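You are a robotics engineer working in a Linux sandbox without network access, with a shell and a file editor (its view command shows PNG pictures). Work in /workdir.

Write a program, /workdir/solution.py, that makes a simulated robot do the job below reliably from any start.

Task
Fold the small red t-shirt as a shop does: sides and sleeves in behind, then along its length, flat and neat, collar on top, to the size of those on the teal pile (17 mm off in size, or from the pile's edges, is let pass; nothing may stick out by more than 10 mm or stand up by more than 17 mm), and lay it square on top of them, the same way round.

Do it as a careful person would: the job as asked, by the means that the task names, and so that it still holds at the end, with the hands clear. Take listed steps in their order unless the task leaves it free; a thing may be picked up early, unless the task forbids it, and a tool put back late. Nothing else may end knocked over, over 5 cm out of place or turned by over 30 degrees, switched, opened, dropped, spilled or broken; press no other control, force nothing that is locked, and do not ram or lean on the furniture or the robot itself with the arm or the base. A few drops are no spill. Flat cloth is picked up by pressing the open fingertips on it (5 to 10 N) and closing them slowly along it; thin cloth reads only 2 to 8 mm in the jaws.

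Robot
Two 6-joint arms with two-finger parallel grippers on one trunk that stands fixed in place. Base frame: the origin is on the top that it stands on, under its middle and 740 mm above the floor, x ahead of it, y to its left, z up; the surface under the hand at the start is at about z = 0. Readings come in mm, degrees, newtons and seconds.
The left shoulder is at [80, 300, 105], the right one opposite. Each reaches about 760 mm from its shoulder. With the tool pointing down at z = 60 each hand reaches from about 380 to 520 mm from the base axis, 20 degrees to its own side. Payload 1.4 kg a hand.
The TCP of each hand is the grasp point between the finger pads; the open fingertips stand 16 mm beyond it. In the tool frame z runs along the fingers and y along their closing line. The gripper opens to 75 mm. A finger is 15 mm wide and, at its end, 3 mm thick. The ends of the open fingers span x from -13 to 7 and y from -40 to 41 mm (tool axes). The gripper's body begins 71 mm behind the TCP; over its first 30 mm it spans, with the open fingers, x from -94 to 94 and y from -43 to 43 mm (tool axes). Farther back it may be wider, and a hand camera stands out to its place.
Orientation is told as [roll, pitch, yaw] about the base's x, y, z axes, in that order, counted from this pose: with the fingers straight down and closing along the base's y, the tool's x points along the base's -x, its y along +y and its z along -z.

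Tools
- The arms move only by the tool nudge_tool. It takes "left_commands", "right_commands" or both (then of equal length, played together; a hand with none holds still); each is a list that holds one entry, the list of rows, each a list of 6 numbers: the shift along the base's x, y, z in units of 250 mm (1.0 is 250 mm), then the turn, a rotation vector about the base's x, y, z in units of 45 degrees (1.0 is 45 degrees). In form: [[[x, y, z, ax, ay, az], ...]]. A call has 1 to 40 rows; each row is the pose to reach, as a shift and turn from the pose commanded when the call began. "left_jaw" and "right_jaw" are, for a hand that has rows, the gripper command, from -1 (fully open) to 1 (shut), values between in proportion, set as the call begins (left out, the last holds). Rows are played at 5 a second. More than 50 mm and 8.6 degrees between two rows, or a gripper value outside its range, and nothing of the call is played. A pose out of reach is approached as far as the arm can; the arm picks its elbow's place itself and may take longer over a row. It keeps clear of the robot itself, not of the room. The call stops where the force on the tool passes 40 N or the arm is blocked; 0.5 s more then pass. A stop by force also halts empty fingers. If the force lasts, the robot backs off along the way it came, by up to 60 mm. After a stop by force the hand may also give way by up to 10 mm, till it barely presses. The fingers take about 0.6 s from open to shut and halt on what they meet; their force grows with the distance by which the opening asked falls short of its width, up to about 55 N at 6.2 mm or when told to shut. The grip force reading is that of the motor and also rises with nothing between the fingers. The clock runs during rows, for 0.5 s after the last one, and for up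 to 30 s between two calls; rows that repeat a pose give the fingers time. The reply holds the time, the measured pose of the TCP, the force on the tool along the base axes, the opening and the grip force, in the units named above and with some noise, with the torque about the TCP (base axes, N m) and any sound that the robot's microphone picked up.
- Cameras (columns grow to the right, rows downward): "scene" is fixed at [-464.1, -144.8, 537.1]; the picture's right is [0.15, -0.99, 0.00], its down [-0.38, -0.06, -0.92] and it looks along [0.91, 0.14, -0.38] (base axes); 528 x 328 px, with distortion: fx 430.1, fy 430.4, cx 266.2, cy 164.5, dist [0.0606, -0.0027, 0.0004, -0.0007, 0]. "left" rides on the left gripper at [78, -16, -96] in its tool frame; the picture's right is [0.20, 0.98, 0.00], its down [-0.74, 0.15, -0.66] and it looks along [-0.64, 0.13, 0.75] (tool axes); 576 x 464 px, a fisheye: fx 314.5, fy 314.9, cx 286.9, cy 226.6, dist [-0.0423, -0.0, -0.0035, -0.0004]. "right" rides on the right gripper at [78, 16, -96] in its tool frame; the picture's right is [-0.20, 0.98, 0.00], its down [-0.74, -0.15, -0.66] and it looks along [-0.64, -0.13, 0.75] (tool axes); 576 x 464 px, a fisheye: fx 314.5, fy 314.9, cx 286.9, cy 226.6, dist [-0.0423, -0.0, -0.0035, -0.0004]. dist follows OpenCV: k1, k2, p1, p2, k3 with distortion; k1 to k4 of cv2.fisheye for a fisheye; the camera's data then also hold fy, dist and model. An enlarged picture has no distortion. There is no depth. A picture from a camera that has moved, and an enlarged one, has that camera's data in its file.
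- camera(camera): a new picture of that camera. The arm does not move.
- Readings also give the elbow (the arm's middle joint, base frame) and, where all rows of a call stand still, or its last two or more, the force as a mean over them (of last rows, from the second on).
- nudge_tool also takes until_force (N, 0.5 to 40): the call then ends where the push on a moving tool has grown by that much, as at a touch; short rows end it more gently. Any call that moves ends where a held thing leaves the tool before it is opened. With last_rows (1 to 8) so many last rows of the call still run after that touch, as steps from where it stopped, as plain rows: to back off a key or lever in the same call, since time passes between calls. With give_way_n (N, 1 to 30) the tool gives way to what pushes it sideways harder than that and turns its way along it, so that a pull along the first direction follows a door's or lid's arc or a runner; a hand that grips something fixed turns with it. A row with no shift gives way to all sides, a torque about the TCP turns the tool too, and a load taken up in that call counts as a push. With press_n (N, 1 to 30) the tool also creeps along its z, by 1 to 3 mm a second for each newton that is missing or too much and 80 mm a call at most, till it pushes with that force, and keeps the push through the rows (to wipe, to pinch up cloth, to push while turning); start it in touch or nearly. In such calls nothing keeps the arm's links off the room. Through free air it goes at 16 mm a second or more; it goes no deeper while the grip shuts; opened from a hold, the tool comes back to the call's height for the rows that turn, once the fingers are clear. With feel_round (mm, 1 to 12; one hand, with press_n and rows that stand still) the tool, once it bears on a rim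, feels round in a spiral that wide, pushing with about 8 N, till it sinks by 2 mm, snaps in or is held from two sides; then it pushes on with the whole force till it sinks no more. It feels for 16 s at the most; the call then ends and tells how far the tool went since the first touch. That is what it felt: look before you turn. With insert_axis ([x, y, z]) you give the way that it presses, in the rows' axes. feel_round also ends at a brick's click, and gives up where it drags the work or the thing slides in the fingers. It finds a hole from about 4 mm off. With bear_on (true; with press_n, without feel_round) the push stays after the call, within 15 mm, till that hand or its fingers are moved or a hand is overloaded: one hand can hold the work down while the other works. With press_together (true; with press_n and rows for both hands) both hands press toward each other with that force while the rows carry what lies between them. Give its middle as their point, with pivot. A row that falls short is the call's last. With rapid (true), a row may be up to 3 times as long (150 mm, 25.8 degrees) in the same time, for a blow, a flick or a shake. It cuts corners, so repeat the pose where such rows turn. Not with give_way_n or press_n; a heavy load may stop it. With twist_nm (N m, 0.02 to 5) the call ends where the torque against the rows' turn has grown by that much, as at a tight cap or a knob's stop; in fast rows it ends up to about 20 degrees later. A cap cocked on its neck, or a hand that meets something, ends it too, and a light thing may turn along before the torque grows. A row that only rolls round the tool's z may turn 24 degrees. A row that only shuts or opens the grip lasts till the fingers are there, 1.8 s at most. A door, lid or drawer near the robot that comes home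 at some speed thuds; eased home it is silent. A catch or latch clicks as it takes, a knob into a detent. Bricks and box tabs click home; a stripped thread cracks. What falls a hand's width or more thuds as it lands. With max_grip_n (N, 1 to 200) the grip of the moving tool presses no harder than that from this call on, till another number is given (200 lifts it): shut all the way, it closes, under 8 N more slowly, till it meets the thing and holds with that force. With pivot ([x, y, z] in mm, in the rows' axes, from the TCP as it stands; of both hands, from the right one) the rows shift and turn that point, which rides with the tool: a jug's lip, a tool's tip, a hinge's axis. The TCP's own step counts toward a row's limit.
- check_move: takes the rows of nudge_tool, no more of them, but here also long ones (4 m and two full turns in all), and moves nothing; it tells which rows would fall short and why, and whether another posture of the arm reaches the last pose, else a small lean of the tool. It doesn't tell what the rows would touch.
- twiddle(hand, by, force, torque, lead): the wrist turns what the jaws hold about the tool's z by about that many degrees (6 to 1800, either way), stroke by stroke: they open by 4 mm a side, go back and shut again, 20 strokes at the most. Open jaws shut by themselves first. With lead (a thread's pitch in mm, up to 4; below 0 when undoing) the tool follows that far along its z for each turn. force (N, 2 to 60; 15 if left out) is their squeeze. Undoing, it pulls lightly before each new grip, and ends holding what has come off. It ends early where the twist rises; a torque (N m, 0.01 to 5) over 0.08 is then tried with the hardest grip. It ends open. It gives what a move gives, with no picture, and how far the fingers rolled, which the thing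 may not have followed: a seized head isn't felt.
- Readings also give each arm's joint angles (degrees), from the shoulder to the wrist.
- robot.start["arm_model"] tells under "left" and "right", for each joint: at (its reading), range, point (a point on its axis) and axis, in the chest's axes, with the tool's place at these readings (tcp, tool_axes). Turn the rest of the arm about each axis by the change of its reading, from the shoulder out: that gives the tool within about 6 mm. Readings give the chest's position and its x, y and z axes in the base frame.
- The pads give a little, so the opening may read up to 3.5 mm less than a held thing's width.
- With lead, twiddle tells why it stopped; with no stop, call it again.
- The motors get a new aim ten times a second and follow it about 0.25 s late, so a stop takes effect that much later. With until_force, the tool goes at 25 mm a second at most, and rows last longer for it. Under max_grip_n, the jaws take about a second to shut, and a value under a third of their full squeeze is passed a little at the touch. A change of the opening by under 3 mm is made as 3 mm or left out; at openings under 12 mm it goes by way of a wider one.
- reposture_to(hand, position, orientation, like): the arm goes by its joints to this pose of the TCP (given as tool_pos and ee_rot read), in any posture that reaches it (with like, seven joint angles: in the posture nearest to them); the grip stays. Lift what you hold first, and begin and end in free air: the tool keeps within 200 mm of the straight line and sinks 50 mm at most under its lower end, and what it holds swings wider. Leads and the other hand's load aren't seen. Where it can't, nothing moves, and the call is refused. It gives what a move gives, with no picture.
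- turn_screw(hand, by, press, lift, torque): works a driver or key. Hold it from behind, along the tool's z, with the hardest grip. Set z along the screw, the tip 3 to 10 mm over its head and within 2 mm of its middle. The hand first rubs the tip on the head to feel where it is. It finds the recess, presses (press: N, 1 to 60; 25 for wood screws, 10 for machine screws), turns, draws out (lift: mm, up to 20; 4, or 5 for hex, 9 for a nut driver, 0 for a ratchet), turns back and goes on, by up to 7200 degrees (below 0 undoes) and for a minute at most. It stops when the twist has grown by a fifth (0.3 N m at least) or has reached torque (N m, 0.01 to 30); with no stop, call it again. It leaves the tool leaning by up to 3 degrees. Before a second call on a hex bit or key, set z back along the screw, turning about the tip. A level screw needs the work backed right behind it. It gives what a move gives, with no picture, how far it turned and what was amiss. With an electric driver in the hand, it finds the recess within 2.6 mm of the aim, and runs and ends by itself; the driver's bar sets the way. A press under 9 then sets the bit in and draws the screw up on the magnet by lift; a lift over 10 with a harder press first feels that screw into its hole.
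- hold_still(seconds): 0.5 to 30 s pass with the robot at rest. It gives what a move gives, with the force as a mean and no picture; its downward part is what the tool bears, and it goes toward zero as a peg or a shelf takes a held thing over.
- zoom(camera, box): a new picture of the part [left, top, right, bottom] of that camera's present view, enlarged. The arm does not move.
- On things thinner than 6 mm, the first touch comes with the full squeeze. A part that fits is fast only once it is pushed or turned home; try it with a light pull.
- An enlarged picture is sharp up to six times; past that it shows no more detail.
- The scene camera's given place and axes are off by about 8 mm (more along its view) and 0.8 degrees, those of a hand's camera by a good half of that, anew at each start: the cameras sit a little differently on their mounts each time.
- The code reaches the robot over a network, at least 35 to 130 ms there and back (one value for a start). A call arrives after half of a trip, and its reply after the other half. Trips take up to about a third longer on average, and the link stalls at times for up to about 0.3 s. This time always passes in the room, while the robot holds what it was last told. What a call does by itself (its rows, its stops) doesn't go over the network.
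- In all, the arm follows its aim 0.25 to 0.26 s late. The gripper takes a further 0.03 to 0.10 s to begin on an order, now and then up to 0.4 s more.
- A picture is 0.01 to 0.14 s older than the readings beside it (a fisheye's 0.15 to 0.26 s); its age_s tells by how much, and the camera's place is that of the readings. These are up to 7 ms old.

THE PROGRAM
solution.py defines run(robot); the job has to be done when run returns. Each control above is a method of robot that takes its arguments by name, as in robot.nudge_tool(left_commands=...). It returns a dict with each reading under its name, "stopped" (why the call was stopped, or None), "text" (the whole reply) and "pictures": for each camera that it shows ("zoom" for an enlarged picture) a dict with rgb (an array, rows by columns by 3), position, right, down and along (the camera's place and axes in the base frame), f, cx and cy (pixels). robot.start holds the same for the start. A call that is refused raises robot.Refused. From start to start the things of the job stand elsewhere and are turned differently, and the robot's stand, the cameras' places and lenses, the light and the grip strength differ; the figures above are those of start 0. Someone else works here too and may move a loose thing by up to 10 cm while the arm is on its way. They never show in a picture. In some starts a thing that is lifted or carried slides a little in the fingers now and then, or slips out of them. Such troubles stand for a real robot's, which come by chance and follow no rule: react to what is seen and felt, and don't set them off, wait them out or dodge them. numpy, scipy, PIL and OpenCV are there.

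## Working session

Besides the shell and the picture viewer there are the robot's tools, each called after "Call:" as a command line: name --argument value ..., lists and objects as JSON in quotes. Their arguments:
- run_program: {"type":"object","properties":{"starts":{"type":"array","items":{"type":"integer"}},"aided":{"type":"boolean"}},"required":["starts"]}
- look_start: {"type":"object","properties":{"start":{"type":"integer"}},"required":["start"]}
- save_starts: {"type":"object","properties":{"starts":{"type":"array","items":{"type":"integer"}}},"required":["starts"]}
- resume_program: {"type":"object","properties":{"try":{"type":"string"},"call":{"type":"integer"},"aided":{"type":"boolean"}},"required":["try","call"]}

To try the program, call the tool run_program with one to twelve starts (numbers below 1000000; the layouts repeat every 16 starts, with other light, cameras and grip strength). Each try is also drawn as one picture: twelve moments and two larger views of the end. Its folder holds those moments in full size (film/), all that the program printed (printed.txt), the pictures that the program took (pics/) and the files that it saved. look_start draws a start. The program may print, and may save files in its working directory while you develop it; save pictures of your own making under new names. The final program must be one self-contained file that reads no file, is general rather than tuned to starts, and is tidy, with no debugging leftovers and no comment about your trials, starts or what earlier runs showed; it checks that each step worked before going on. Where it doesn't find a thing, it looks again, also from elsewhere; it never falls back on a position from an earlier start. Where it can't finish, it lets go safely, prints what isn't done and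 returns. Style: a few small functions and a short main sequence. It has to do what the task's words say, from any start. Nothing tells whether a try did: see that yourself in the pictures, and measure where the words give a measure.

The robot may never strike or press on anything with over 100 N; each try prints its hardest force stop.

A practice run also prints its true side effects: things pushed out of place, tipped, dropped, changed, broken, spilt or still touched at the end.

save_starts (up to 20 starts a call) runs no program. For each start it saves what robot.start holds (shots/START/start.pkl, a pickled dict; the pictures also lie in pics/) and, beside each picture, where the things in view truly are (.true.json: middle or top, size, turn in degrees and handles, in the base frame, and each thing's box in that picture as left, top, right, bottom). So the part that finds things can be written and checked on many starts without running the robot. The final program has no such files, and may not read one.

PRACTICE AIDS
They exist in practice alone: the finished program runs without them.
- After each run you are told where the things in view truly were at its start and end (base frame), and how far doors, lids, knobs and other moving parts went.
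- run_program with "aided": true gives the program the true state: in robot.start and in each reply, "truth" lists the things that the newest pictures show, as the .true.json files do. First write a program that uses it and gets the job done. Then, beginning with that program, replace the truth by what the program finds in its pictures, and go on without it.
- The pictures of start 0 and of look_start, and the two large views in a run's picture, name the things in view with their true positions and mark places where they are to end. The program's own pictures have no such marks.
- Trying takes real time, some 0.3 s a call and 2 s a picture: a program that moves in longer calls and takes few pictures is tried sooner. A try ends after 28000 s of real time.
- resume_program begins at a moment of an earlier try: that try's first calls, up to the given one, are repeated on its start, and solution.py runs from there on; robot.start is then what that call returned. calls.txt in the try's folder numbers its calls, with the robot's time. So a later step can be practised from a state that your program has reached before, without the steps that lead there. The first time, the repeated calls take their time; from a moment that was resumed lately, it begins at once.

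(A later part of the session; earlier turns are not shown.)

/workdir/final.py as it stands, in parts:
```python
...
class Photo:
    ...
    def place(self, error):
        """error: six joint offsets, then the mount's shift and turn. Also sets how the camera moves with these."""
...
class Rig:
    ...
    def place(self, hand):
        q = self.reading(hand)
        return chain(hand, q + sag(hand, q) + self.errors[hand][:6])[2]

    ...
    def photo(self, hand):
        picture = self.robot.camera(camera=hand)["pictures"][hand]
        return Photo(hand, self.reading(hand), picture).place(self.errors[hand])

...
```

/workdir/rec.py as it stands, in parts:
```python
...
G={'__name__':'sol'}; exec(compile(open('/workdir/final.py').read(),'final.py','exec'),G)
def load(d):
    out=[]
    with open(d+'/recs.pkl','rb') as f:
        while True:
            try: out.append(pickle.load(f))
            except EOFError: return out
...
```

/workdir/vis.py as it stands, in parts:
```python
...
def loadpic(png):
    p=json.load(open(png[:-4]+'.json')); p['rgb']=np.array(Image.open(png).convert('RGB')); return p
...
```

View /workdir/runs/039_start137/film.png

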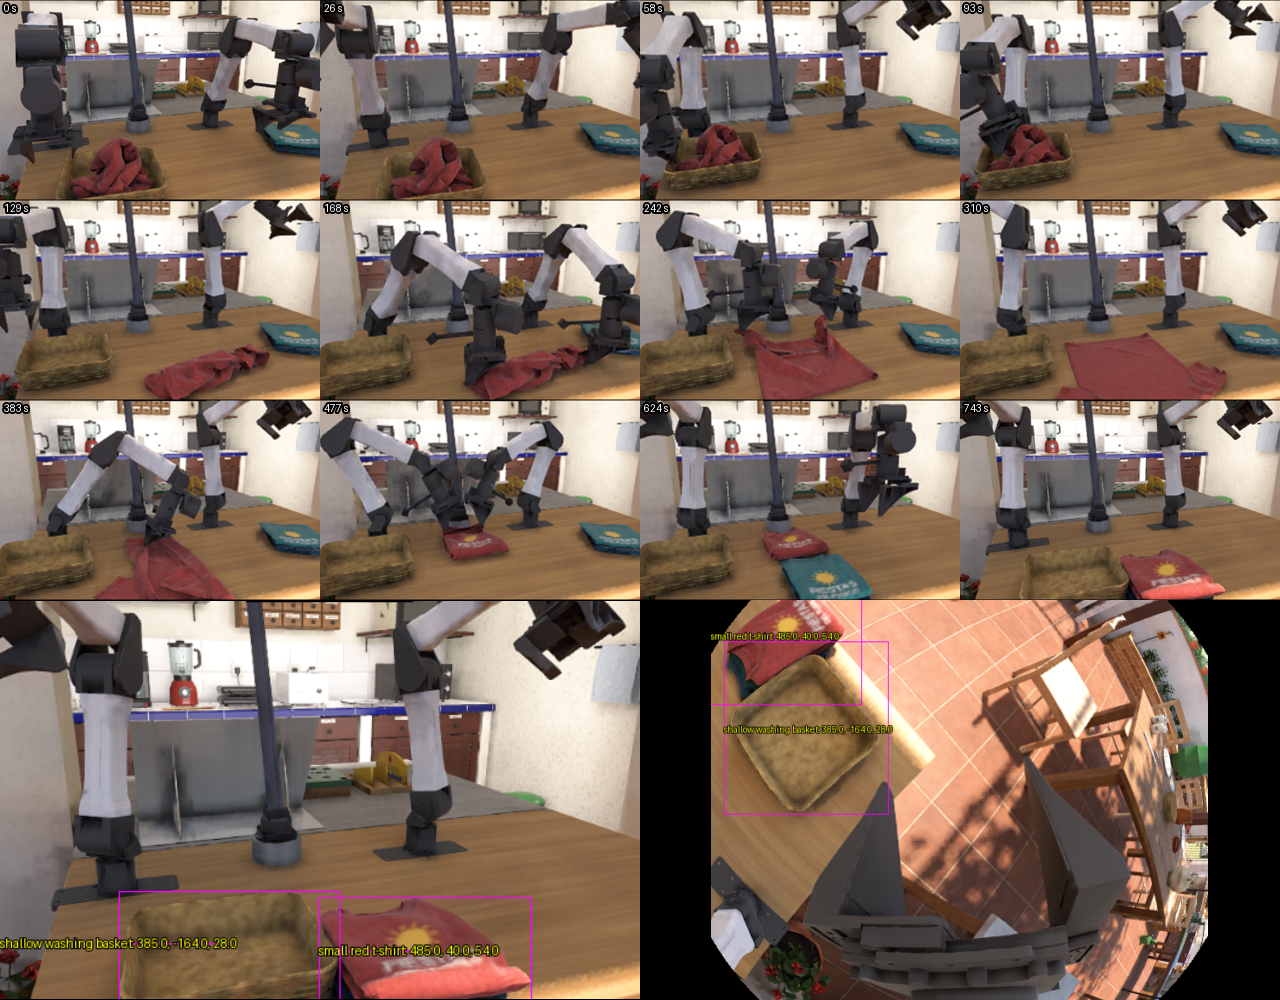

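View /workdir/runs/039_start142/film.png

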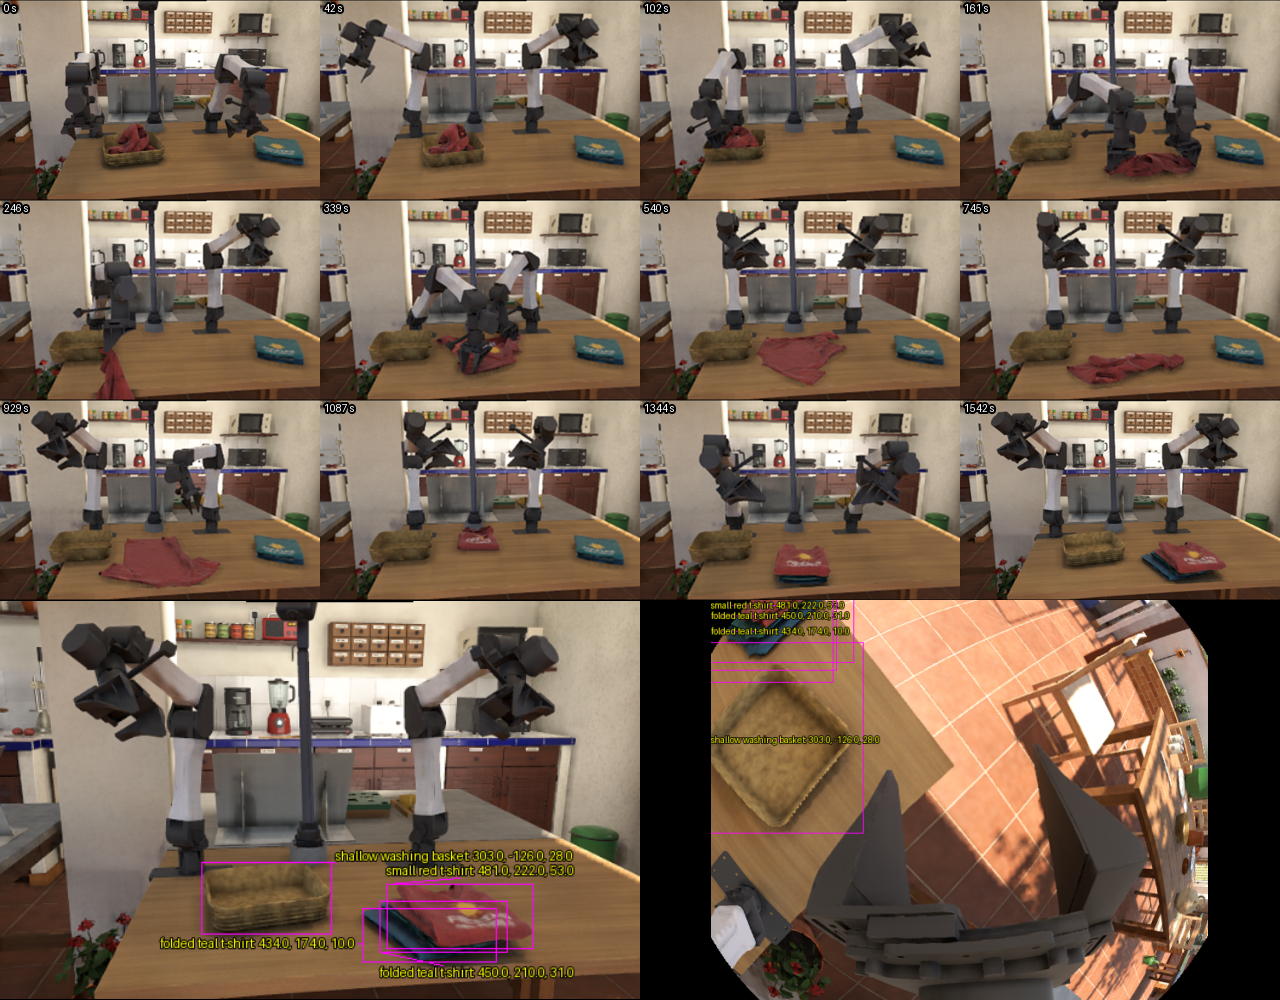

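```bash
cd /workdir && cat src/b_see.py src/d_rig.py; cat rec.py; cat runs/039_start132/pics/663_left.json; ls runs/039_start132; tail -5 runs/039_start132/calls.txt
```

```text
# ---------------------------------------------------------------- pictures

GRIPPER = np.array([(-97, -87), (-267, 73), (-227, 173), (-187, 240), (183, 240), (218, 153), (208, 78), (91, -55),
                    (63, -32), (43, 123), (-17, 123), (-37, 153), (-107, 148), (-82, 23), (-67, -72)]) / 314.5


class Photo:
    """A hand camera's picture; place() sets where the camera truly was."""

    def __init__(self, hand, q, picture):
        self.hand, self.q, self.sag, self.rgb = hand, q, sag(hand, q), picture["rgb"]
        self.focal = np.array([picture["f"], picture["fy"]])
        self.centre = np.array([picture["cx"], picture["cy"]])
        self.lens = np.r_[picture["dist"][::-1], 1]
        p, R = chain(hand, q)[2:]
        self.mount = R.T @ (picture["position"] - p), R.T @ np.c_[picture["right"], picture["down"], picture["along"]]
        self.clear = np.zeros(self.rgb.shape[:2], np.uint8)
        cv2.circle(self.clear, self.centre.astype(int), int(0.98 * self.focal[0]), 1, -1)
        cv2.fillPoly(self.clear, [(GRIPPER * [SIDE[hand], 1] * self.focal + self.centre).astype(np.int32)], 0)

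    def place(self, error):
        """error: six joint offsets, then the mount's shift and turn. Also sets how the camera moves with these."""
        axes, points, p, R = chain(self.hand, self.q + self.sag + error[:6])
        self.eye = p + R @ (self.mount[0] + error[6:9])
        self.axes = R @ self.mount[1] @ Rotation.from_rotvec(error[9:], degrees=True).as_matrix()
        self.slope = np.block([[np.radians(axes.T), 0 * R, np.radians(self.axes)],
                               [np.radians(np.cross(axes, self.eye - points).T), R, 0 * R]])
        return self

    def rays(self, pixels):
        xy = (pixels - self.centre) / self.focal
        angle = bent = np.linalg.norm(xy, axis=1) + 1e-9
        for _ in range(6):
            angle = bent / np.polyval(self.lens, angle ** 2)
        return np.c_[xy * (np.sin(angle) / bent)[:, None], np.cos(angle)]

    def sample(self, points):
        """The colours at a grid of points, and which of them are in clear view."""
        local = (points - self.eye) @ self.axes
        off = np.hypot(local[..., 0], local[..., 1]) + 1e-9
        angle = np.minimum(np.arctan2(off, local[..., 2]), 1.3)
        scale = angle * np.polyval(self.lens, angle ** 2) / off
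        pixels = (local[..., :2] * scale[..., None] * self.focal + self.centre).astype(np.float32)
        return (cv2.remap(self.rgb, pixels, None, cv2.INTER_LINEAR).astype(np.float32),
                cv2.remap(self.clear, pixels, None, cv2.INTER_NEAREST) > 0)


def grid(centre, size, z, step=2.0):
    """Points on a level plane; rows run along x and columns along y."""
    x, y = (np.arange(c - s / 2, c + s / 2, step) for c, s in zip(centre, size))
    return np.stack(np.meshgrid(x, y, [z], indexing="ij"), -1)[:, :, 0]


def tint(rgb):
    """Hue in degrees from red, and saturation."""
    r, g, b = np.moveaxis(cv2.GaussianBlur(rgb, (0, 0), 0.6), -1, 0)
    top = np.maximum(np.maximum(r, g), b)
    return np.degrees(np.arctan2(1.732 * (g - b), 2 * r - g - b)), 1 - np.minimum(np.minimum(r, g), b) / (top + 1e-3)


def is_red(rgb):
    hue, saturation = tint(rgb)
    return (hue > -25) & (hue < np.where(rgb[..., 0] > 245, 20, 12)) & (saturation > 0.28)


def is_teal(rgb):
    hue, saturation = tint(rgb)
    return (np.abs(hue) > 120) & (saturation > 0.2) & (rgb[..., 1] > 0.8 * rgb[..., 2])


def vote(photos, points, test):
    """Where the pictures that see a point clearly agree that it passes the test."""
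    yes, seen = np.zeros(points.shape[:2]), np.zeros(points.shape[:2])
    for photo in photos:
        rgb, clear = photo.sample(points)
        weight = clear * (unit(photo.eye - points)[..., 2] ** 6)
        yes += weight * test(rgb)
        seen += weight
    return yes > 0.5 * seen


def patch(mask):
    """The largest patch of a mask with its holes filled."""
    mask = cv2.morphologyEx(mask.astype(np.uint8), cv2.MORPH_OPEN, np.ones((3, 3)))
    outlines = cv2.findContours(cv2.morphologyEx(mask, cv2.MORPH_CLOSE, np.ones((3, 3))), cv2.RETR_EXTERNAL, cv2.CHAIN_APPROX_NONE)[0]
    filled = np.zeros_like(mask)
    if outlines:
        cv2.drawContours(filled, [max(outlines, key=cv2.contourArea)], -1, 1, -1)
    return filled > 0


# ---------------------------------------------------------------- calibration

ERROR_SPREAD = np.tile([1.2, 0.6, 0.8, 2.5, 1.7, 2.2, 3.5, 3.5, 3.5, 0.3, 0.3, 0.3], 2)


def match_features(photos):
    """Rows of (photo, other photo, ray, other ray) for points that both show."""
    sift, found, rows = cv2.SIFT_create(1000, contrastThreshold=0.012), [], []
    for photo in photos:
        points, marks = sift.detectAndCompute(cv2.cvtColor(photo.rgb, cv2.COLOR_RGB2GRAY), photo.clear)
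        if len(points) > 20:
            found.append((photos.index(photo), photo.rays(cv2.KeyPoint_convert(points)), np.sqrt(marks / marks.sum(1, keepdims=True))))
    for n, (i, rays, marks) in enumerate(found):
        for j, other_rays, other_marks in found[:n]:
            likeness, each = marks @ other_marks.T, np.arange(len(rays))
            best = likeness.argmax(1)
            good, score = likeness.argmax(0)[best] == each, likeness[each, best]
            likeness[each, best] = 0
            skew = np.cross(rays @ photos[i].axes.T, other_rays[best] @ photos[j].axes.T) @ unit(photos[i].eye - photos[j].eye)
            good &= (1 - score < 0.6 * (1 - likeness.max(1))) & (np.abs(skew) < 0.17)
            if good.sum() >= 8:
                rows += [np.r_[i, j, a, b] for a, b in zip(rays[good], other_rays[best[good]])]
    return rows


def match_grain(photos):
    """The same for patches of the table's grain that both arms see."""
    points, views, rows = grid((350, 50), (500, 700), 0), [], []
    for i, photo in enumerate(photos):
        rgb, clear = photo.sample(points)
        grain = cv2.GaussianBlur(np.log(rgb[..., 1] + rgb[..., 2] + 10), (0, 0), 1.5, sigmaY=0.6)
        grain -= cv2.GaussianBlur(grain, (0, 0), 4)
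        clear &= (np.abs(grain) < 0.06) & (unit(photo.eye - points)[..., 2] > 0.7)
        views.append((i, photo, grain * clear, cv2.blur(clear.astype(np.float32), (40, 40)) > 0.98))
    for i, left, grain, clear in (v for v in views if v[1].hand == "left"):
        for j, right, other_grain, other_clear in (v for v in views if v[1].hand == "right"):
            for r, c in 34 + 20 * np.argwhere((clear & other_clear)[34:-34:20, 34:-34:20]):
                fit = cv2.matchTemplate(other_grain[r - 34:r + 34, c - 20:c + 20], grain[r - 20:r + 20, c - 20:c + 20], cv2.TM_CCOEFF_NORMED)[:, 0]
                k = fit.argmax()
                if fit[k] > 0.6 and 0 < k < 28:
                    shift = 2 * (k - 14) + (fit[k - 1] - fit[k + 1]) / (fit[k - 1] - 2 * fit[k] + fit[k + 1])
                    rows.append(np.r_[i, j, unit(points[r, c] - left.eye) @ left.axes, unit(points[r, c] + shift * X - right.eye) @ right.axes])
    return rows


def fit_errors(photos, rows):
    """Joint offsets and camera mounts that make matched rays meet and keep the fingertips' height as it is read."""
    rows, errors = np.array(rows), np.zeros(24)
    i, j = rows[:, :2].T.astype(int)
    part = {"left": slice(0, 12), "right": slice(12, 24)}
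    for tolerance in (20, 10, 5, 3, 2, 2, 2, 2, 1, 1):
        slopes = np.zeros((len(photos), 6, 24))
        for photo, slope in zip(photos, slopes):
            slope[:, part[photo.hand]] = photo.place(errors[part[photo.hand]]).slope
        eyes, axes = np.array([p.eye for p in photos]), np.array([p.axes for p in photos])
        a, b = np.einsum("nij,nj->ni", axes[i], rows[:, 2:5]), np.einsum("nij,nj->ni", axes[j], rows[:, 5:])
        baseline = np.linalg.norm(eyes[i] - eyes[j], axis=1, keepdims=True)
        line, normal = (eyes[i] - eyes[j]) / baseline, np.cross(a, b)
        skew, by_a, by_b = (normal * line).sum(1), np.cross(b, line), np.cross(line, a)
        by_eye = (normal - skew[:, None] * line) / baseline
        to_pixels = 314 / np.sqrt((by_a ** 2 + by_b ** 2).sum(1) + 1e-4)
        J = to_pixels[:, None] * (np.einsum("nk,nkp->np", np.c_[np.cross(a, by_a), by_eye], slopes[i])
                                  + np.einsum("nk,nkp->np", np.c_[np.cross(b, by_b), -by_eye], slopes[j]))
        miss = skew * to_pixels
        weight = 1 / (1 + (miss / tolerance) ** 2) / max(2, tolerance) ** 2
        H, g = J.T @ (J * weight[:, None]) + np.diag(ERROR_SPREAD ** -2), J.T @ (weight * miss) + errors / ERROR_SPREAD ** 2
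        for hand in HANDS:
            for x, y, sunk in ((250, 170, 0), (420, 150, -2)):
                q = inverse(hand, np.array([x, y * SIDE[hand], 0]), DOWN)
                joint_axes, points, p, _ = chain(hand, q + sag(hand, q) + errors[part[hand]][:6])
                row = np.zeros(24)
                row[part[hand]][:6] = np.radians(np.cross(joint_axes, p - points)[:, 2])
                H, g = H + np.outer(row, row) / 2, g + row * (p[2] - sunk) / 2
        errors = errors - np.linalg.solve(H, g)
    for photo in photos:
        photo.place(errors[part[photo.hand]])
    return {hand: errors[part[hand]] for hand in HANDS}


# ---------------------------------------------------------------- moving and looking

CAMERA = np.array([78, 0, -96])
ABOVE, FARTHER = [-10, 68, 82, 51, 89], [30, 45, 85, 51, 89]
SURVEY = [[5, 0, 80, 70, 80, 30], [6, 2, 73, 81, 54, 91], [-20, -12, 75, 81, 60, 90], [0, 20, 70, 75, 60, 100],
          [10, 28, 65, 40, 75, 0], [15, -25, 90, 70, 95, 0], [-15, -20, 110, 35, 55, 60],
          [-10, 20, 65, 60, 115, -90], [-35, 10, 80, 55, 125, -60], [-65, -15, 79, 81, 75, 99]]
OPEN = 75


class Rig:
    """The robot, with its readings corrected by the calibration."""

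    def __init__(self, robot):
        self.robot, self.state = robot, dict(robot.start)
        self.errors = {hand: np.zeros(12) for hand in HANDS}
        self.aim = {hand: np.zeros(3) for hand in HANDS}

    def reading(self, hand):
        return np.delete(self.state[hand + "_joint angles"], 2)

    def place(self, hand):
        q = self.reading(hand)
        return chain(hand, q + sag(hand, q) + self.errors[hand][:6])[2]

    def holds(self, hand):
        return 0.8 < self.state[hand + "_width"] < 25

    def joints(self, hand, p, R):
        """The readings at which the tool has this pose; None where it can't take it."""
        q = inverse(hand, p, R)
        camera = p + R @ CAMERA
        if q is None or (camera[2] < 260 and np.hypot(*(camera - base(hand))[:2]) < 108):
            return None
        q = q - self.errors[hand][:6]
        return q - sag(hand, q) if np.all((q > LIMITS[:, 0] + 3) & (q < LIMITS[:, 1] - 3)) else None

    def upright(self, hand, stop):
        """The joints for a stop: x, y, z, yaw, and the degrees by which the tool's top tilts toward x and y.

        The tool leans in or out beyond that as little as the reach needs.
        """
        p, yaw, tilt = np.array(stop[:3], float), stop[3], np.r_[stop[4:], 0, 0]
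        out = heading(p - base(hand))
        roll = 110 + np.degrees(TOOL[0] / np.hypot(*(p - base(hand))[:2])) / 2
        tilted = Rotation.from_rotvec([-tilt[1], tilt[0], 0], degrees=True).as_matrix()
        for lean in sorted(range(-39, 112, 3), key=abs):
            for most in roll, roll - 8, roll - 18:
                R = turn(at(along(out - 90), 0), lean) @ tilted @ turn(Z, out + np.clip(yaw - out, -most, most)) @ DOWN
                q = self.joints(hand, p, R)
                if q is not None:
                    return q
        raise Failed(f"the {hand} hand does not reach {p.round()}")

    def best(self, hand, stops, cost):
        """Of these stops, the one in reach with the least cost(stop, the tool's axes there)."""
        options = []
        for stop in stops:
            with suppress(Failed):
                options.append((cost(stop, chain(hand, self.upright(hand, stop) + self.errors[hand][:6])[3]), stop))
        if not options:
            raise Failed(f"the {hand} hand does not reach {stops[0][:2].round()}")
        return min(options, key=lambda option: option[0])[1]

    def nudge(self, rows, jaws=None, **options):
        for hand in rows:
            options[hand + "_commands"] = [np.array(rows[hand], float).tolist()]
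            if jaws is not None:
                options[hand + "_jaw"] = 1 - 2 * jaws / OPEN
        try:
            self.state.update(self.robot.nudge_tool(**options))
        except self.robot.Refused as refusal:
            raise Failed(refusal) from None

    def stay(self, hands, rows=1, **options):
        self.nudge({hand: np.zeros((rows, 6)) for hand in hands}, **options)

    def follow(self, routes, step=45, **options):
        """Play equally long lists of joint angles, in rows no longer than step."""
        hands = list(routes)
        stops = np.array([[self.reading(hand), *routes[hand]] for hand in hands]).swapaxes(0, 1)
        poses = [[chain(hand, q)[2:] for hand, q in zip(hands, stops[0])]]
        for a, b in zip(stops, stops[1:]):
            for count in range(1, 200):
                part = [[chain(hand, q)[2:] for hand, q in zip(hands, a + (b - a) * (k + 1) / count)] for k in range(count)]
                if all(np.linalg.norm(p - p0) < step and np.trace(R @ R0.T) > 1 + 2 * np.cos(np.radians(8.3))
                       for before, after in zip(poses[-1:] + part, part) for (p0, R0), (p, R) in zip(before, after)):
                    break
            poses += part
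        for first in range(0, len(poses) - 1, 40):
            self.nudge({hand: [np.r_[(row[n][0] - poses[first][n][0]) / 250,
                                     Rotation.from_matrix(row[n][1] @ poses[first][n][1].T).as_rotvec(degrees=True) / 45]
                               for row in poses[first + 1:first + 41]] for n, hand in enumerate(hands)}, **options)
            if self.state["stopped"]:
                raise Failed(self.state["stopped"])
        for hand, (p, _) in zip(hands, poses[-1]):
            if np.linalg.norm(self.state[hand + "_tool_pos"] - p) > 60:
                raise Failed(f"the {hand} arm stopped short of {p.round()}")

    def go(self, paths, **options):
        """Move the hands together from stop to stop, by their joints."""
        self.follow({hand: [self.upright(hand, stop) for stop in path] for hand, path in paths.items()}, **options)
        self.aim.update({hand: np.r_[path[-1], 0, 0][3:6] for hand, path in paths.items()})

    def carry(self, paths, step=45, **options):
        """The same along straight legs."""
        stops = np.array([[np.r_[self.place(hand), self.aim[hand]], *(np.r_[stop, 0, 0][:6] for stop in path)]
                          for hand, path in paths.items()]).swapaxes(0, 1)
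        counts = np.linalg.norm(np.diff(stops, axis=0)[..., :3], axis=2).max(1) // (step - 5) + 1
        fine = np.vstack([np.linspace(a, b, int(count) + 1)[1:] for a, b, count in zip(stops, stops[1:], counts)])
        self.go(dict(zip(paths, fine.swapaxes(0, 1))), step=step, **options)

    def photo(self, hand):
        picture = self.robot.camera(camera=hand)["pictures"][hand]
        return Photo(hand, self.reading(hand), picture).place(self.errors[hand])

    def look(self, postures):
        """Pictures from these joint angles, with the hands open."""
        self.follow({hand: [q, q, q] for hand, q in postures.items()}, jaws=OPEN)
        return [self.photo(hand) for hand in postures]

    def look_at(self, hand, target, swings=(-50, -25, 0)):
        """Pictures from high above this point, which lies in the part of the view that the fingers leave clear."""
        self.withdraw([other(hand)])
        swing = -45 - SIDE[hand] * heading(at(target, 0) - base(hand))
        return [photo for more in swings for photo in self.look({hand: [np.clip(swing + more, -135, 10), *ABOVE]})]

    def withdraw(self, hands):
        """Take these hands up and out of the way."""
        for hand in hands:
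            if np.abs(self.reading(hand)[1:] - ABOVE).max() > 6 or self.reading(hand)[0] > -30:
                self.follow({hand: [[-35, *ABOVE]]})

    def search(self, hand, near, find):
        """The frame of a thing that is expected near this point; if it is not seen there, the hand looks all round."""
        for swings in (-50, -25, 0), range(-85, 36, 24):
            found = find(self.look_at(hand, near, swings))
            if found:
                return found
        raise Failed(f"{find.__name__} sees nothing")


def calibrate(rig):
    """Look round with both hands and work out from the pictures how far the readings are off."""
    photos = [photo for q in SURVEY for photo in rig.look({hand: q for hand in HANDS})]
    rows = match_features(photos)
    if len(rows) < 300:
        raise Failed("the pictures show too little to calibrate the arms")
    fit_errors(photos, rows)
    rig.errors = fit_errors(photos, rows + 3 * match_grain(photos))
import pickle,cv2,numpy as np,sys,os,glob
sys.path.insert(0,'/workdir')
import vis
G={'__name__':'sol'}; exec(compile(open('/workdir/final.py').read(),'final.py','exec'),G)
def load(d):
    out=[]
    with open(d+'/recs.pkl','rb') as f:
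        while True:
            try: out.append(pickle.load(f))
            except EOFError: return out
def photo(r):
    p=dict(r['pic']); p['rgb']=cv2.imdecode(p['rgb'],1); return G['Photo'](r['hand'],r['q'],p).place(r['errors'][r['hand']])
def scene(r): return cv2.imdecode(r['scene'],1)
def top(photos,z=4,centre=(350,30),size=(560,760),step=2.):
    pts=G['grid'](centre,size,z,step); tot=0; W=1e-9
    for p in photos:
        rgb,clear=p.sample(pts); w=clear*(G['unit'](p.eye-pts)[...,2]**20); tot=tot+rgb*w[...,None]; W=W+w
    return np.ascontiguousarray((tot/W[...,None]).astype(np.uint8)[::-1,::-1]),(lambda xy:(int((centre[1]+size[1]/2-xy[1])/step),int((centre[0]+size[0]/2-xy[0])/step)))
def marks(im,px,t):
    if isinstance(t,list): t=next((x for x in t if 'red' in x['name']),None)
    if not t: return im
    for c,n in zip(t['own_corners']+[t['neck']],'HhSsN'):
        cv2.circle(im,px(c),2,(255,255,0),-1); cv2.putText(im,n,px(c),0,.45,(255,255,255))
    return im
{"position": [195.0, 496.0, 515.1], "right": [0.1636, -0.821, -0.5471], "down": [-0.9854, -0.1622, -0.0511], "along": [-0.0468, 0.5474, -0.8355], "f": 314.5, "cx": 286.9, "cy": 226.6, "fy": 314.9, "dist": [-0.0423, -0.0, -0.0035, -0.0004], "model": "fisheye", "age_s": 0.238}calls.txt
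film
film.png
pics
printed.txt
solution.py
639 1109.3 s nudge_tool
640 1109.3 s camera
641 1111.1 s nudge_tool
642 1111.2 s camera
643 1113.1 s nudge_tool
```

```bash
cd /workdir && cat src/a_arm.py src/e_grip.py; cat vis.py | head -30; ls runs/039_start132/pics | head -30 | tr '\n' ' '; ls -d runs/037* runs/036* | tr '\n' ' '
```

```text
"""Take the red t-shirt from the basket, spread it, fold it and lay it on the teal pile.

Lengths are in mm and angles in degrees. A pose is a (point, axes) pair in the base frame.
"""
from contextlib import contextmanager, suppress

import cv2
import numpy as np
from scipy.spatial.transform import Rotation

HANDS = ("left", "right")
SIDE = {"left": 1.0, "right": -1.0}
X, Y, Z = np.eye(3)


class Failed(Exception):
    """A step did not work out."""


class Missed(Failed):
    """The fingers closed on nothing."""


def wrap(angle):
    return (angle + 180) % 360 - 180


def turn(axis, angle):
    x, y, z = axis
    cross = np.array([[0, -z, y], [z, 0, -x], [-y, x, 0]])
    a = np.radians(angle)
    return np.eye(3) + np.sin(a) * cross + (1 - np.cos(a)) * cross @ cross


def unit(v):
    return v / np.linalg.norm(v, axis=-1, keepdims=True)


def heading(v):
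    return np.degrees(np.arctan2(v[1], v[0]))


def along(angle):
    return turn(Z, angle)[:2, 0]


def at(xy, z):
    return np.array([xy[0], xy[1], z], float)


# ---------------------------------------------------------------- the arms

DOWN = np.diag([-1.0, 1.0, -1.0])
FLANGE = turn(Y, 90)
TOOL = np.array([44, 0, 166.3])
LIMITS = np.array([[-148, 173], [-88, 118], [2, 175], [-88, 88], [2, 178], [-118, 118]])
GIVE = np.array([0, 0.04, 0.02, 0.2, 0.5, 0])    # degrees per N m of gravity load
PLAY = np.array([0, 0.37, 0, 0.08, 0.05, 0])     # backlash that this load takes up
TOUCH = 16                                       # the TCP's height with the fingertips on the table


def other(hand):
    return HANDS[hand == "left"]


def base(hand):
    return np.array([60, 300 * SIDE[hand], 105])


def chain(hand, q):
    """The joints' axes, a point on each, and the tool's pose at these joint angles."""
    s = SIDE[hand]
    links = [(-s * Z, q[0], [20, 0, 0]), (Y, q[1], [0, 0, 264]), (Y, q[2] - 90, [245, 0, 60]),
             (Y, q[3], [74, 0, 0]), (s * Z, q[4] - 90, [0, 0, 0]), (-s * X, q[5], FLANGE @ TOOL)]
    p, R, axes, points = base(hand), np.eye(3), [], []
    for axis, angle, link in links:
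        axes.append(R @ axis)
        points.append(p)
        R = R @ turn(axis, angle)
        p = p + R @ link
    return np.array(axes), np.array(points), p, R @ FLANGE


def inverse(hand, p, R):
    """Joint angles of a pose, limits aside; None where the arm is too short."""
    wrist = p - R @ TOOL - base(hand)
    M = turn(Z, -heading(wrist)) @ R @ FLANGE.T
    pitch, yaw = np.arctan2(-M[2, 0], M[0, 0]), np.arcsin(np.clip(M[1, 0], -1, 1))
    roll = np.arctan2(-M[1, 2], M[1, 1])
    out, up = np.hypot(*wrist[:2]) - 20 - 74 * np.cos(pitch), wrist[2] + 74 * np.sin(pitch)
    span, fore = np.hypot(out, up), np.hypot(245, 60)
    if not 60 < span < 264 + fore - 8:
        return None
    shoulder = np.arctan2(out, up) - np.arccos((264 ** 2 + span ** 2 - fore ** 2) / (528 * span))
    elbow = np.pi - np.arccos((264 ** 2 + fore ** 2 - span ** 2) / (528 * fore)) + np.arctan2(60, 245)
    s = SIDE[hand]
    q = np.degrees([0, shoulder, elbow, pitch - shoulder - elbow, s * yaw, -s * roll])
    return q + [-s * heading(wrist), 0, 0, 90, 90, 0]


def clearance(joints):
    """The room between the two arms, each taken as a row of balls from elbow to wrist."""
    radii, balls = np.array([85, 64, 70, 70]), []
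    for hand in HANDS:
        _, points, _, R = chain(hand, joints[hand])
        balls.append(np.vstack([points[2:5], points[4] + R @ [0, 0, 36]]))
    return (np.linalg.norm(balls[0][:, None] - balls[1], axis=2) - radii - radii[:, None]).min()


def sag(hand, q):
    """How far gravity bends each joint beyond its reading."""
    axes, points, _, R = chain(hand, q)
    centres = np.vstack([(points[1:4] + points[2:5]) / 2, points[4] + R @ [0, 0, 20], points[4] + R @ [30, 0, 80]])
    weights = np.outer([11.8, 9.8, 4.4, 3.9, 6.9], -Z / 1000)
    load = np.array([0] + [np.cross(centres[j:] - points[j + 1], weights[j:]).sum(0) @ axes[j + 1] for j in range(5)])
    return GIVE * load + PLAY * np.tanh(load / 0.05)


# ---------------------------------------------------------------- pinching cloth

def overview(rig, z=4):
    shirt = Shirt(rig.look({hand: [3, *ABOVE] for hand in HANDS}), z)
    if len(shirt.points) < 2000:
        raise Failed("the shirt is not on the table")
    return shirt


def grip_at(rig, hand, spot, closing, twist=0.0, tilt=(0, 0)):
    """The stop for a pinch that closes nearly along this heading, with both fingertips on the table and room to twist."""
    out = heading(at(spot, 0) - base(hand))

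    def cost(stop, R):
        askew = abs((stop[3] - closing) % 180 - 90)
        uneven = abs(R[2, 1] + np.radians(along(stop[3] + 90) @ tilt))
        return askew + 500 * max(uneven - 0.04, 0) + 0.3 * max(abs(stop[3] - out + twist) - 90, 0) + 60 * (1 + R[2, 2])

    return rig.best(hand, [np.r_[spot, TOUCH, out + roll, tilt] for roll in range(-114, 115, 3)], cost)


def grip_pair(rig, grip):
    """Both hands' stops grip(hand, lean), with the least lean that keeps the arms apart."""
    for lean in 8, 16, 23, 30:
        grips = {hand: grip(hand, lean) for hand in HANDS}
        if grips["left"][1] > grips["right"][1] + 20 and clearance({hand: rig.upright(hand, grips[hand]) for hand in HANDS}) > 55:
            return grips
    raise Failed("the arms would meet")


def raised(hand, stop, z):
    """This stop at another height, and far enough ahead of the arm's own base for that."""
    x, y = base(hand)[:2]
    ahead = x + np.sqrt(max(0, (215 if z > 100 else 175) ** 2 - (stop[1] - y) ** 2))
    return np.r_[max(stop[0], ahead), stop[1], z, stop[3:]]


def aside(hand, stop):
    """A stop well above this one, on the hand's own side of the table."""
    return raised(hand, np.r_[stop[0], SIDE[hand] * max(SIDE[hand] * stop[1], 155), stop[2:]], max(stop[2], 170))


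def press(rig, hands, force):
    """Press the fingertips down till they sink no farther."""
    for _ in range(5):
        before = {hand: rig.place(hand)[2] for hand in hands}
        rig.stay(hands, rows=4, press_n=force)
        if all(before[hand] - rig.place(hand)[2] < 2 for hand in hands):
            break


def pinch(rig, grips, opening=44, height=0):
    """Press the open fingertips on cloth of about this height at these stops, and close them."""
    rig.withdraw(set(HANDS) - set(grips))
    rig.go({hand: [aside(hand, stop), raised(hand, stop, 110 + height), raised(hand, stop, 65 + height)] for hand, stop in grips.items()}, jaws=opening)
    rig.carry({hand: [stop + np.r_[(10 + height) * np.tan(np.radians(stop[4:])), 10 + height, 0, 0, 0]] for hand, stop in grips.items()}, step=30)
    press(rig, grips, 6)
    rig.stay(grips, jaws=0, press_n=6)
    if not all(map(rig.holds, grips)):
        let_go(rig, grips)
        raise Missed("the fingers closed on nothing")


def check_hold(rig, hands):
    for hand in hands:
        if not rig.holds(hand):
            raise Failed(f"the cloth slipped from the {hand} hand")


def let_go(rig, hands, opening=40, away=None):
    """Open the fingers and draw them out along their length, or by this shift."""
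    rig.stay(hands, jaws=opening)
    stops = {hand: np.r_[rig.place(hand) + (-35 * chain(hand, rig.reading(hand))[3][:, 2] if away is None else away), rig.aim[hand]] for hand in hands}
    rig.carry({hand: [raised(hand, stop, stop[2]), raised(hand, stop, max(stop[2] + 20, 110)), aside(hand, stop)] for hand, stop in stops.items()})


def insist(step, rig, *arguments):
    """Do a step; where its pinch misses, do it again with a fresh look and the pinch farther in."""
    for deeper in 0, 4, 9:
        with suppress(Missed):
            return step(rig, *arguments, deeper)
        note("   MISSED")
    raise Failed("the fingers keep missing the cloth")


def release(rig):
    """After a failure: put down what hangs from a hand and open both. Tells whether cloth hung there."""
    holding = [hand for hand in HANDS if rig.holds(hand) and rig.place(hand)[2] > 110]
    with suppress(Failed):
        if len(holding) == 2:
            rig.stay(["left"], jaws=OPEN)
            rig.carry({"left": [aside("left", np.r_[rig.place("left") + [0, 90, 30], rig.aim["left"]])]})
        if holding:
            rig.withdraw([other(holding[-1])])
            trail(rig, holding[-1])
    for hand in HANDS:
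        with suppress(Failed):
            if rig.place(hand)[2] < 160:
                let_go(rig, [hand])
    return bool(holding)
import numpy as np, cv2, json, pickle
from PIL import Image
def loadpic(png):
    p=json.load(open(png[:-4]+'.json')); p['rgb']=np.array(Image.open(png).convert('RGB')); return p
def project(pic,P,C=None,c=None):
    C=np.c_[pic['right'],pic['down'],pic['along']] if C is None else C
    c=np.array(pic['position']) if c is None else c
    X=(np.asarray(P,float)-c)@C; r=np.hypot(X[...,0],X[...,1])+1e-9
    m=pic.get('model'); k=pic.get('dist')
    if m=='fisheye':
        t=np.arctan2(r,X[...,2]); t2=t*t; s=t*(1+t2*(k[0]+t2*(k[1]+t2*(k[2]+t2*k[3]))))/r; s=np.where(t<1.3,s,1e3)
    else:
        z=np.maximum(X[...,2],1e-3); s=1/z
        if m: r2=(r/z)**2; s=s*np.where(r2<1.5,1+k[0]*r2+k[1]*r2*r2,1e3)
    return np.stack([pic['cx']+pic['f']*s*X[...,0],pic['cy']+pic.get('fy',pic['f'])*s*X[...,1]],-1)
def topview(pic,z=0,x=(-50,700),y=(-550,850),res=2.,C=None,c=None):
    """rows: x from far to near; cols: y from left to right"""
    X,Y=np.meshgrid(np.arange(x[1],x[0],-res),np.arange(y[1],y[0],-res),indexing='ij')
    uv=project(pic,np.stack([X,Y,np.full_like(X,z)],-1),C,c).astype(np.float32)
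    return cv2.remap(pic['rgb'],uv[...,0],uv[...,1],cv2.INTER_LINEAR)
def grid(im,x=(-50,700),y=(-550,850),res=2.):
    im=im.copy()
    for a in range(int(np.ceil(x[0]/100))*100,x[1],100):
        r=min(int((x[1]-a)/res),im.shape[0]-1); im[r]=im[r]*.6+100; cv2.putText(im,str(a),(0,r),0,.35,(255,255,0))
    for a in range(int(np.ceil(y[0]/100))*100,y[1],100):
        r=min(int((y[1]-a)/res),im.shape[1]-1); im[:,r]=im[:,r]*.6+100; cv2.putText(im,str(a),(r,10),0,.35,(255,255,0))
    return im
def tile(ims,cols,out):
    h=max(i.shape[0] for i in ims);w=max(i.shape[1] for i in ims)
    W=np.zeros((h*((len(ims)+cols-1)//cols),w*cols,3),np.uint8)
000_left.json 000_left.png 000_right.json 000_right.png 000_scene.json 000_scene.png 002_left.json 002_left.png 003_right.json 003_right.png 005_left.json 005_left.png 007_right.json 007_right.png 009_left.json 009_left.png 010_right.json 010_right.png 012_left.json 012_left.png 013_right.json 013_right.png 016_left.json 016_left.png 017_right.json 017_right.png 019_left.json 019_left.png 020_right.json 020_right.png runs/036_start35 runs/037_start112 runs/037_start113 runs/037_start114 runs/037_start115 runs/037_start116 runs/037_start117 runs/037_start118 runs/037_start119 runs/037_start120 runs/037_start121 runs/037_start122 runs/037_start123 
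```

```bash
cd /workdir && cp -r src old/src039 && cp final.py old/final039.py && cat > off.py <<'EOF'
# rebuild calibrated photos of a tidy run
import sys,glob,os,pickle,numpy as np,cv2,vis,rec
from rec import G,top
from scipy.optimize import least_squares
from scipy.spatial.transform import Rotation as Rot
def mounts():
    if os.path.exists('/tmp/mounts.pkl'): return pickle.load(open('/tmp/mounts.pkl','rb'))
    R=[r for r in rec.load('runs/037_start112') if isinstance(r,dict) and 'pic' in r]; M={}
    for h in G['HANDS']:
        ms=[rec.photo(r).mount for r in R if r['hand']==h][:40]
        M[h]=(np.mean([m[0] for m in ms],0),Rot.from_matrix([m[1] for m in ms]).mean().as_matrix())
        print(h,M[h][0],np.std([m[0] for m in ms],0))
    pickle.dump(M,open('/tmp/mounts.pkl','wb')); return M
M=mounts()
def ph(f,q0=None):
    h=os.path.basename(f)[:-4].split('_')[1]; p=vis.loadpic(f)
    C=np.c_[p['right'],p['down'],p['along']]; R=C@M[h][1].T; t=np.array(p['position'])-R@M[h][0]
    if q0 is None: q0=G['inverse'](h,t,Rot.from_matrix(R).as_matrix())
    def res(q):
        a,b=G['chain'](h,q)[2:]; return np.r_[a-t,300*Rot.from_matrix(b@R.T).as_rotvec()]
    q=least_squares(res,np.array(q0,float)).x
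    P=G['Photo'](h,q,p); P.n=int(os.path.basename(f).split('_')[0]); return P
def files(d): return sorted([f for f in glob.glob(d+'/pics/*.png') if 'scene' not in f and not os.path.basename(f).startswith('000')],key=lambda f:int(os.path.basename(f).split('_')[0]))
def errors(d):
    c='/tmp/err_'+os.path.basename(d)+'.pkl'
    if not os.path.exists(c):
        P=[ph(f,G['SURVEY'][i//2]).place(np.zeros(12)) for i,f in enumerate(files(d)[:20])]
        rows=G['match_features'](P); G['fit_errors'](P,rows); pickle.dump(G['fit_errors'](P,rows+3*G['match_grain'](P)),open(c,'wb'))
    return pickle.load(open(c,'rb'))
def photos(d,last=None):
    E=errors(d); F=files(d)[20:]; return [(lambda P:P.place(E[P.hand]))(ph(f)) for f in (F[-last:] if last else F)]
def tcp(P,E): return G['chain'](P.hand,P.q+P.sag+E[P.hand][:6])[2]
def kind(P):
    if np.abs(P.q[1:]-G['ABOVE']).max()<6: return 'A'
    if np.abs(P.q[1:]-G['FARTHER']).max()<6: return 'F'
    return 'h'
if __name__=='__main__':
    for s in sys.argv[1:]:
        d=glob.glob('runs/0*_start'+s)[-1]; P=photos(d,110)
        print(s,' '.join(f"{p.hand[0]}{kind(p)}{p.q[0]:.0f}" if kind(p)!='h' else p.hand[0]+'h' for p in P)[-600:])
EOF
time python3 off.py 132; (python3 off.py 133 134 135 136 137 >/dev/null & python3 off.py 138 139 140 141 142 143 > /dev/null; wait)
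```

```text
left [ 78.31464735 -16.56802664 -97.03201445] [0.32157672 0.35061467 0.31841329]
right [ 78.5699335   16.84294712 -96.27778516] [0.62101652 0.43821515 0.30877565]
132 lA2 rA3 lA3 rA3 lA2 rA3 lA4 rA2 lA12 rA12 lA4 rA3 lF0 rF0 lA11 rA12 lA4 rA4 lF0 rF-0 lA4 rA3 lA12 rA12 lA3 rA3 lF0 rF-0 lA12 rA13 lA4 rA3 lF0 rF-0 lA13 rA12 lA3 rA4 lF0 rF0 lA-134 lA-128 lA-103 lA3 rA2 lA-134 lA-109 lA-84 lA-120 lA-96 lA-71 lA-95 lA-71 lA-45 lA-80 lA-55 lA-30 lA-66 lA-42 lA-16 lA-58 lA-33 lA-8 lA12 rA12 lA4 rA4 lF0 rF0 lA3 rA3 lh rh lh rh lh rh lA12 rA12 lA3 rA3 lF0 rF0 lA12 rA12 lA4 rA3 lF0 rF-0 lA12 rA13 lA4 rA3 lF0 rF0 lA-57 lA-32 lA-6 lA-91 lA-68 lA-44 lA-20 lA5 lA10 rA-104 rA-79 rA-54 rA-67 rA-43 rA-17
real	0m10.174s
user	0m10.464s
sys	0m1.106s
Traceback (most recent call last):
  File "/workdir/off.py", line 39, in <module>
    d=glob.glob('runs/0*_start'+s)[-1]; P=photos(d,110)
                                          ~~~~~~^^^^^^^
  File "/workdir/off.py", line 31, in photos
    E=errors(d); F=files(d)[20:]; return [(lambda P:P.place(E[P.hand]))(ph(f)) for f in (F[-last:] if last else F)]
                                                                        ~~^^^
  File "/workdir/off.py", line 21, in ph
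    q=least_squares(res,np.array(q0,float)).x
      ~~~~~~~~~~~~~^^^^^^^^^^^^^^^^^^^^^^^^
ValueError: Initial guess is outside of provided bounds
Traceback (most recent call last):
  File "/workdir/off.py", line 39, in <module>
    d=glob.glob('runs/0*_start'+s)[-1]; P=photos(d,110)
                                          ~~~~~~^^^^^^^
  File "/workdir/off.py", line 31, in photos
    E=errors(d); F=files(d)[20:]; return [(lambda P:P.place(E[P.hand]))(ph(f)) for f in (F[-last:] if last else F)]
                                                                        ~~^^^
  File "/workdir/off.py", line 21, in ph
    q=least_squares(res,np.array(q0,float)).x
      ~~~~~~~~~~~~~^^^^^^^^^^^^^^^^^^^^^^^^
ValueError: Initial guess is outside of provided bounds
```

```bash
cd /workdir && python3 - <<'EOF'
s=open('off.py').read()
s=s.replace("    def res(q):","    if q0 is None: q0=[0,30,70,70,80,90]\n    def res(q):")
open('off.py','w').write(s)
EOF
(python3 off.py 133 134 135 136 137 >/tmp/o1 & python3 off.py 138 139 140 141 142 143 > /tmp/o2; wait); cat /tmp/o1 /tmp/o2 | cut -c1-4,300-
```

```text
133 lA3 rA3 lh rh lh rh lh rh lA12 rA12 lA3 rA3 lF0 rF0 lA12 rA12 lA4 rA3 lF0 rF-0 lA12 rA12 lA3 rA3 lF0 rF0 lA-56 lA-32 lA-6 lA-75 lA-51 lA-26 lA-70 lA-45 lA-20 lA-103 lA-78 lA-53 lA-121 lA-96 lA-70 lA-135 lA-113 lA-88 rA-104 rA-80 rA-54 rA-64 rA-40 rA-15
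134 lh rh lA13 rA12 lA3 rA3 lF0 rF0 lA12 rA12 lA4 rA3 lF-0 rF0 lA12 rA12 lA3 rA3 lF0 rF0 lA-56 lA-32 lA-6 lA-75 lA-51 lA-25 lA-69 lA-45 lA-20 lA-112 lA-88 lA-62 lA-126 lA-101 lA-75 lA-135 lA-117 lA-92 rA-104 rA-79 rA-53 rA-59 rA-34 rA-9 rA-59 rA-34 rA-8
135 rA2 lh rh lh rh lh rh lA12 rA12 lA3 rA3 lF-0 rF-0 lA11 rA12 lA3 rA3 lF0 rF0 lA12 rA12 lA3 rA3 lF0 rF-0 lA-57 lA-32 lA-7 lA-74 lA-49 lA-25 lA-70 lA-45 lA-20 lA-96 lA-72 lA-46 lA-113 lA-88 lA-62 lA-128 lA-103 lA-78 lA-134 lA-119 lA-93 rA-104 rA-79 rA-54 rA-58 rA-35 rA-10
136  lA3 rA3 lF0 rF0 lA3 rA2 lh rh lh rh lh rh lA12 rA11 lA3 rA3 lF0 rF0 lA11 rA11 lA3 rA3 lF-0 rF-0 lA-56 lA-32 lA-7 lA-74 lA-51 lA-25 lA-67 lA-43 lA-18 lA-115 lA-90 lA-65 lA-135 lA-118 lA-92 lA-135 lA-135 lA-110 rA-104 rA-79 rA-54 rA-69 rA-43 rA-19
137 5 lA-31 lA-66 lA-42 lA-16 lA-55 lA-31 lA-5 lA12 rA11 lA4 rA4 lF0 rF-0 lA2 rA2 lh rh lh rh lh rh lA12 rA12 lA3 rA3 lF0 rF-0 lA11 rA11 lA3 rA3 lF0 rF-0 lA-56 lA-32 lA-6 lA-91 lA-68 lA-44 lA-19 lA4 lA10 rA-104 rA-79 rA-54 rA-72 rA-48 rA-23
138 rh lA12 rA11 lA3 rA3 lF0 rF1 lA11 rA12 lA3 rA3 lF-0 rF0 lA11 rA11 lA5 rA3 lF0 rF-0 lA-56 lA-32 lA-8 lA-75 lA-50 lA-25 lA-68 lA-44 lA-18 lA-102 lA-74 lA-51 lA-114 lA-89 lA-64 lA-127 lA-102 lA-78 lA-132 lA-108 lA-83 rA-103 rA-80 rA-53 rA-64 rA-40 rA-15
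139 A3 rA3 lh rh lh rh lh rh lA12 rA12 lA4 rA3 lF0 rF0 lA12 rA12 lA4 rA3 lF0 rF0 lA12 rA12 lA4 rA3 lF0 rF0 lA-57 lA-32 lA-7 lA-75 lA-50 lA-24 lA-68 lA-44 lA-19 lA-106 lA-81 lA-55 lA-125 lA-100 lA-74 lA-135 lA-118 lA-92 rA-104 rA-78 rA-54 rA-67 rA-43 rA-18
140  lh rh lh rh lh rh lA12 rA12 lA3 rA3 lF0 rF-0 lA12 rA13 lA3 rA3 lF0 rF0 lA12 rA12 lA3 rA3 lF0 rF-0 lA-57 lA-32 lA-6 lA-74 lA-49 lA-24 lA-68 lA-44 lA-19 lA-99 lA-75 lA-50 lA-112 lA-88 lA-63 lA-129 lA-104 lA-78 lA-135 lA-118 lA-92 rA-104 rA-79 rA-54 rA-59 rA-35 rA-10
141  lh rh lh rh lh rh lA13 rA12 lA3 rA3 lF0 rF-0 lA11 rA12 lA4 rA3 lF-0 rF0 lA-57 lA-32 lA-7 lA-74 lA-48 lA-22 lA-67 lA-41 lA-18 lA-103 lA-79 lA-53 lA-112 lA-86 lA-63 lA-125 lA-99 lA-75 lA-135 lA-110 lA-84 rA-103 rA-80 rA-54 rA-80 rA-55 rA-31 rA-81 rA-56 rA-30
142  lh rh lh rh lA12 rA11 lA3 rA3 lF0 rF-0 lA12 rA12 lA3 rA3 lF0 rF-0 lA12 rA12 lA3 rA3 lF0 rF-0 lA-59 lA-33 lA-7 lA-67 lA-43 lA-16 lA-69 lA-45 lA-19 lA-75 lA-50 lA-25 lA-83 lA-58 lA-34 lA-119 lA-94 lA-70 lA-47 lA-22 lA2 rA-103 rA-79 rA-54 rA-58 rA-34 rA-8
143 2 lA3 rA3 lF0 rF0 lA3 rA2 lh rh lh rh lh rh lA12 rA12 lA3 rA3 lF0 rF0 lA12 rA12 lA3 rA4 lF0 rF-0 lA-58 lA-32 lA-7 lA-75 lA-51 lA-25 lA-70 lA-45 lA-20 lA-109 lA-84 lA-58 lA-125 lA-101 lA-76 lA-134 lA-114 lA-89 rA-104 rA-79 rA-54 rA-75 rA-50 rA-25
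```

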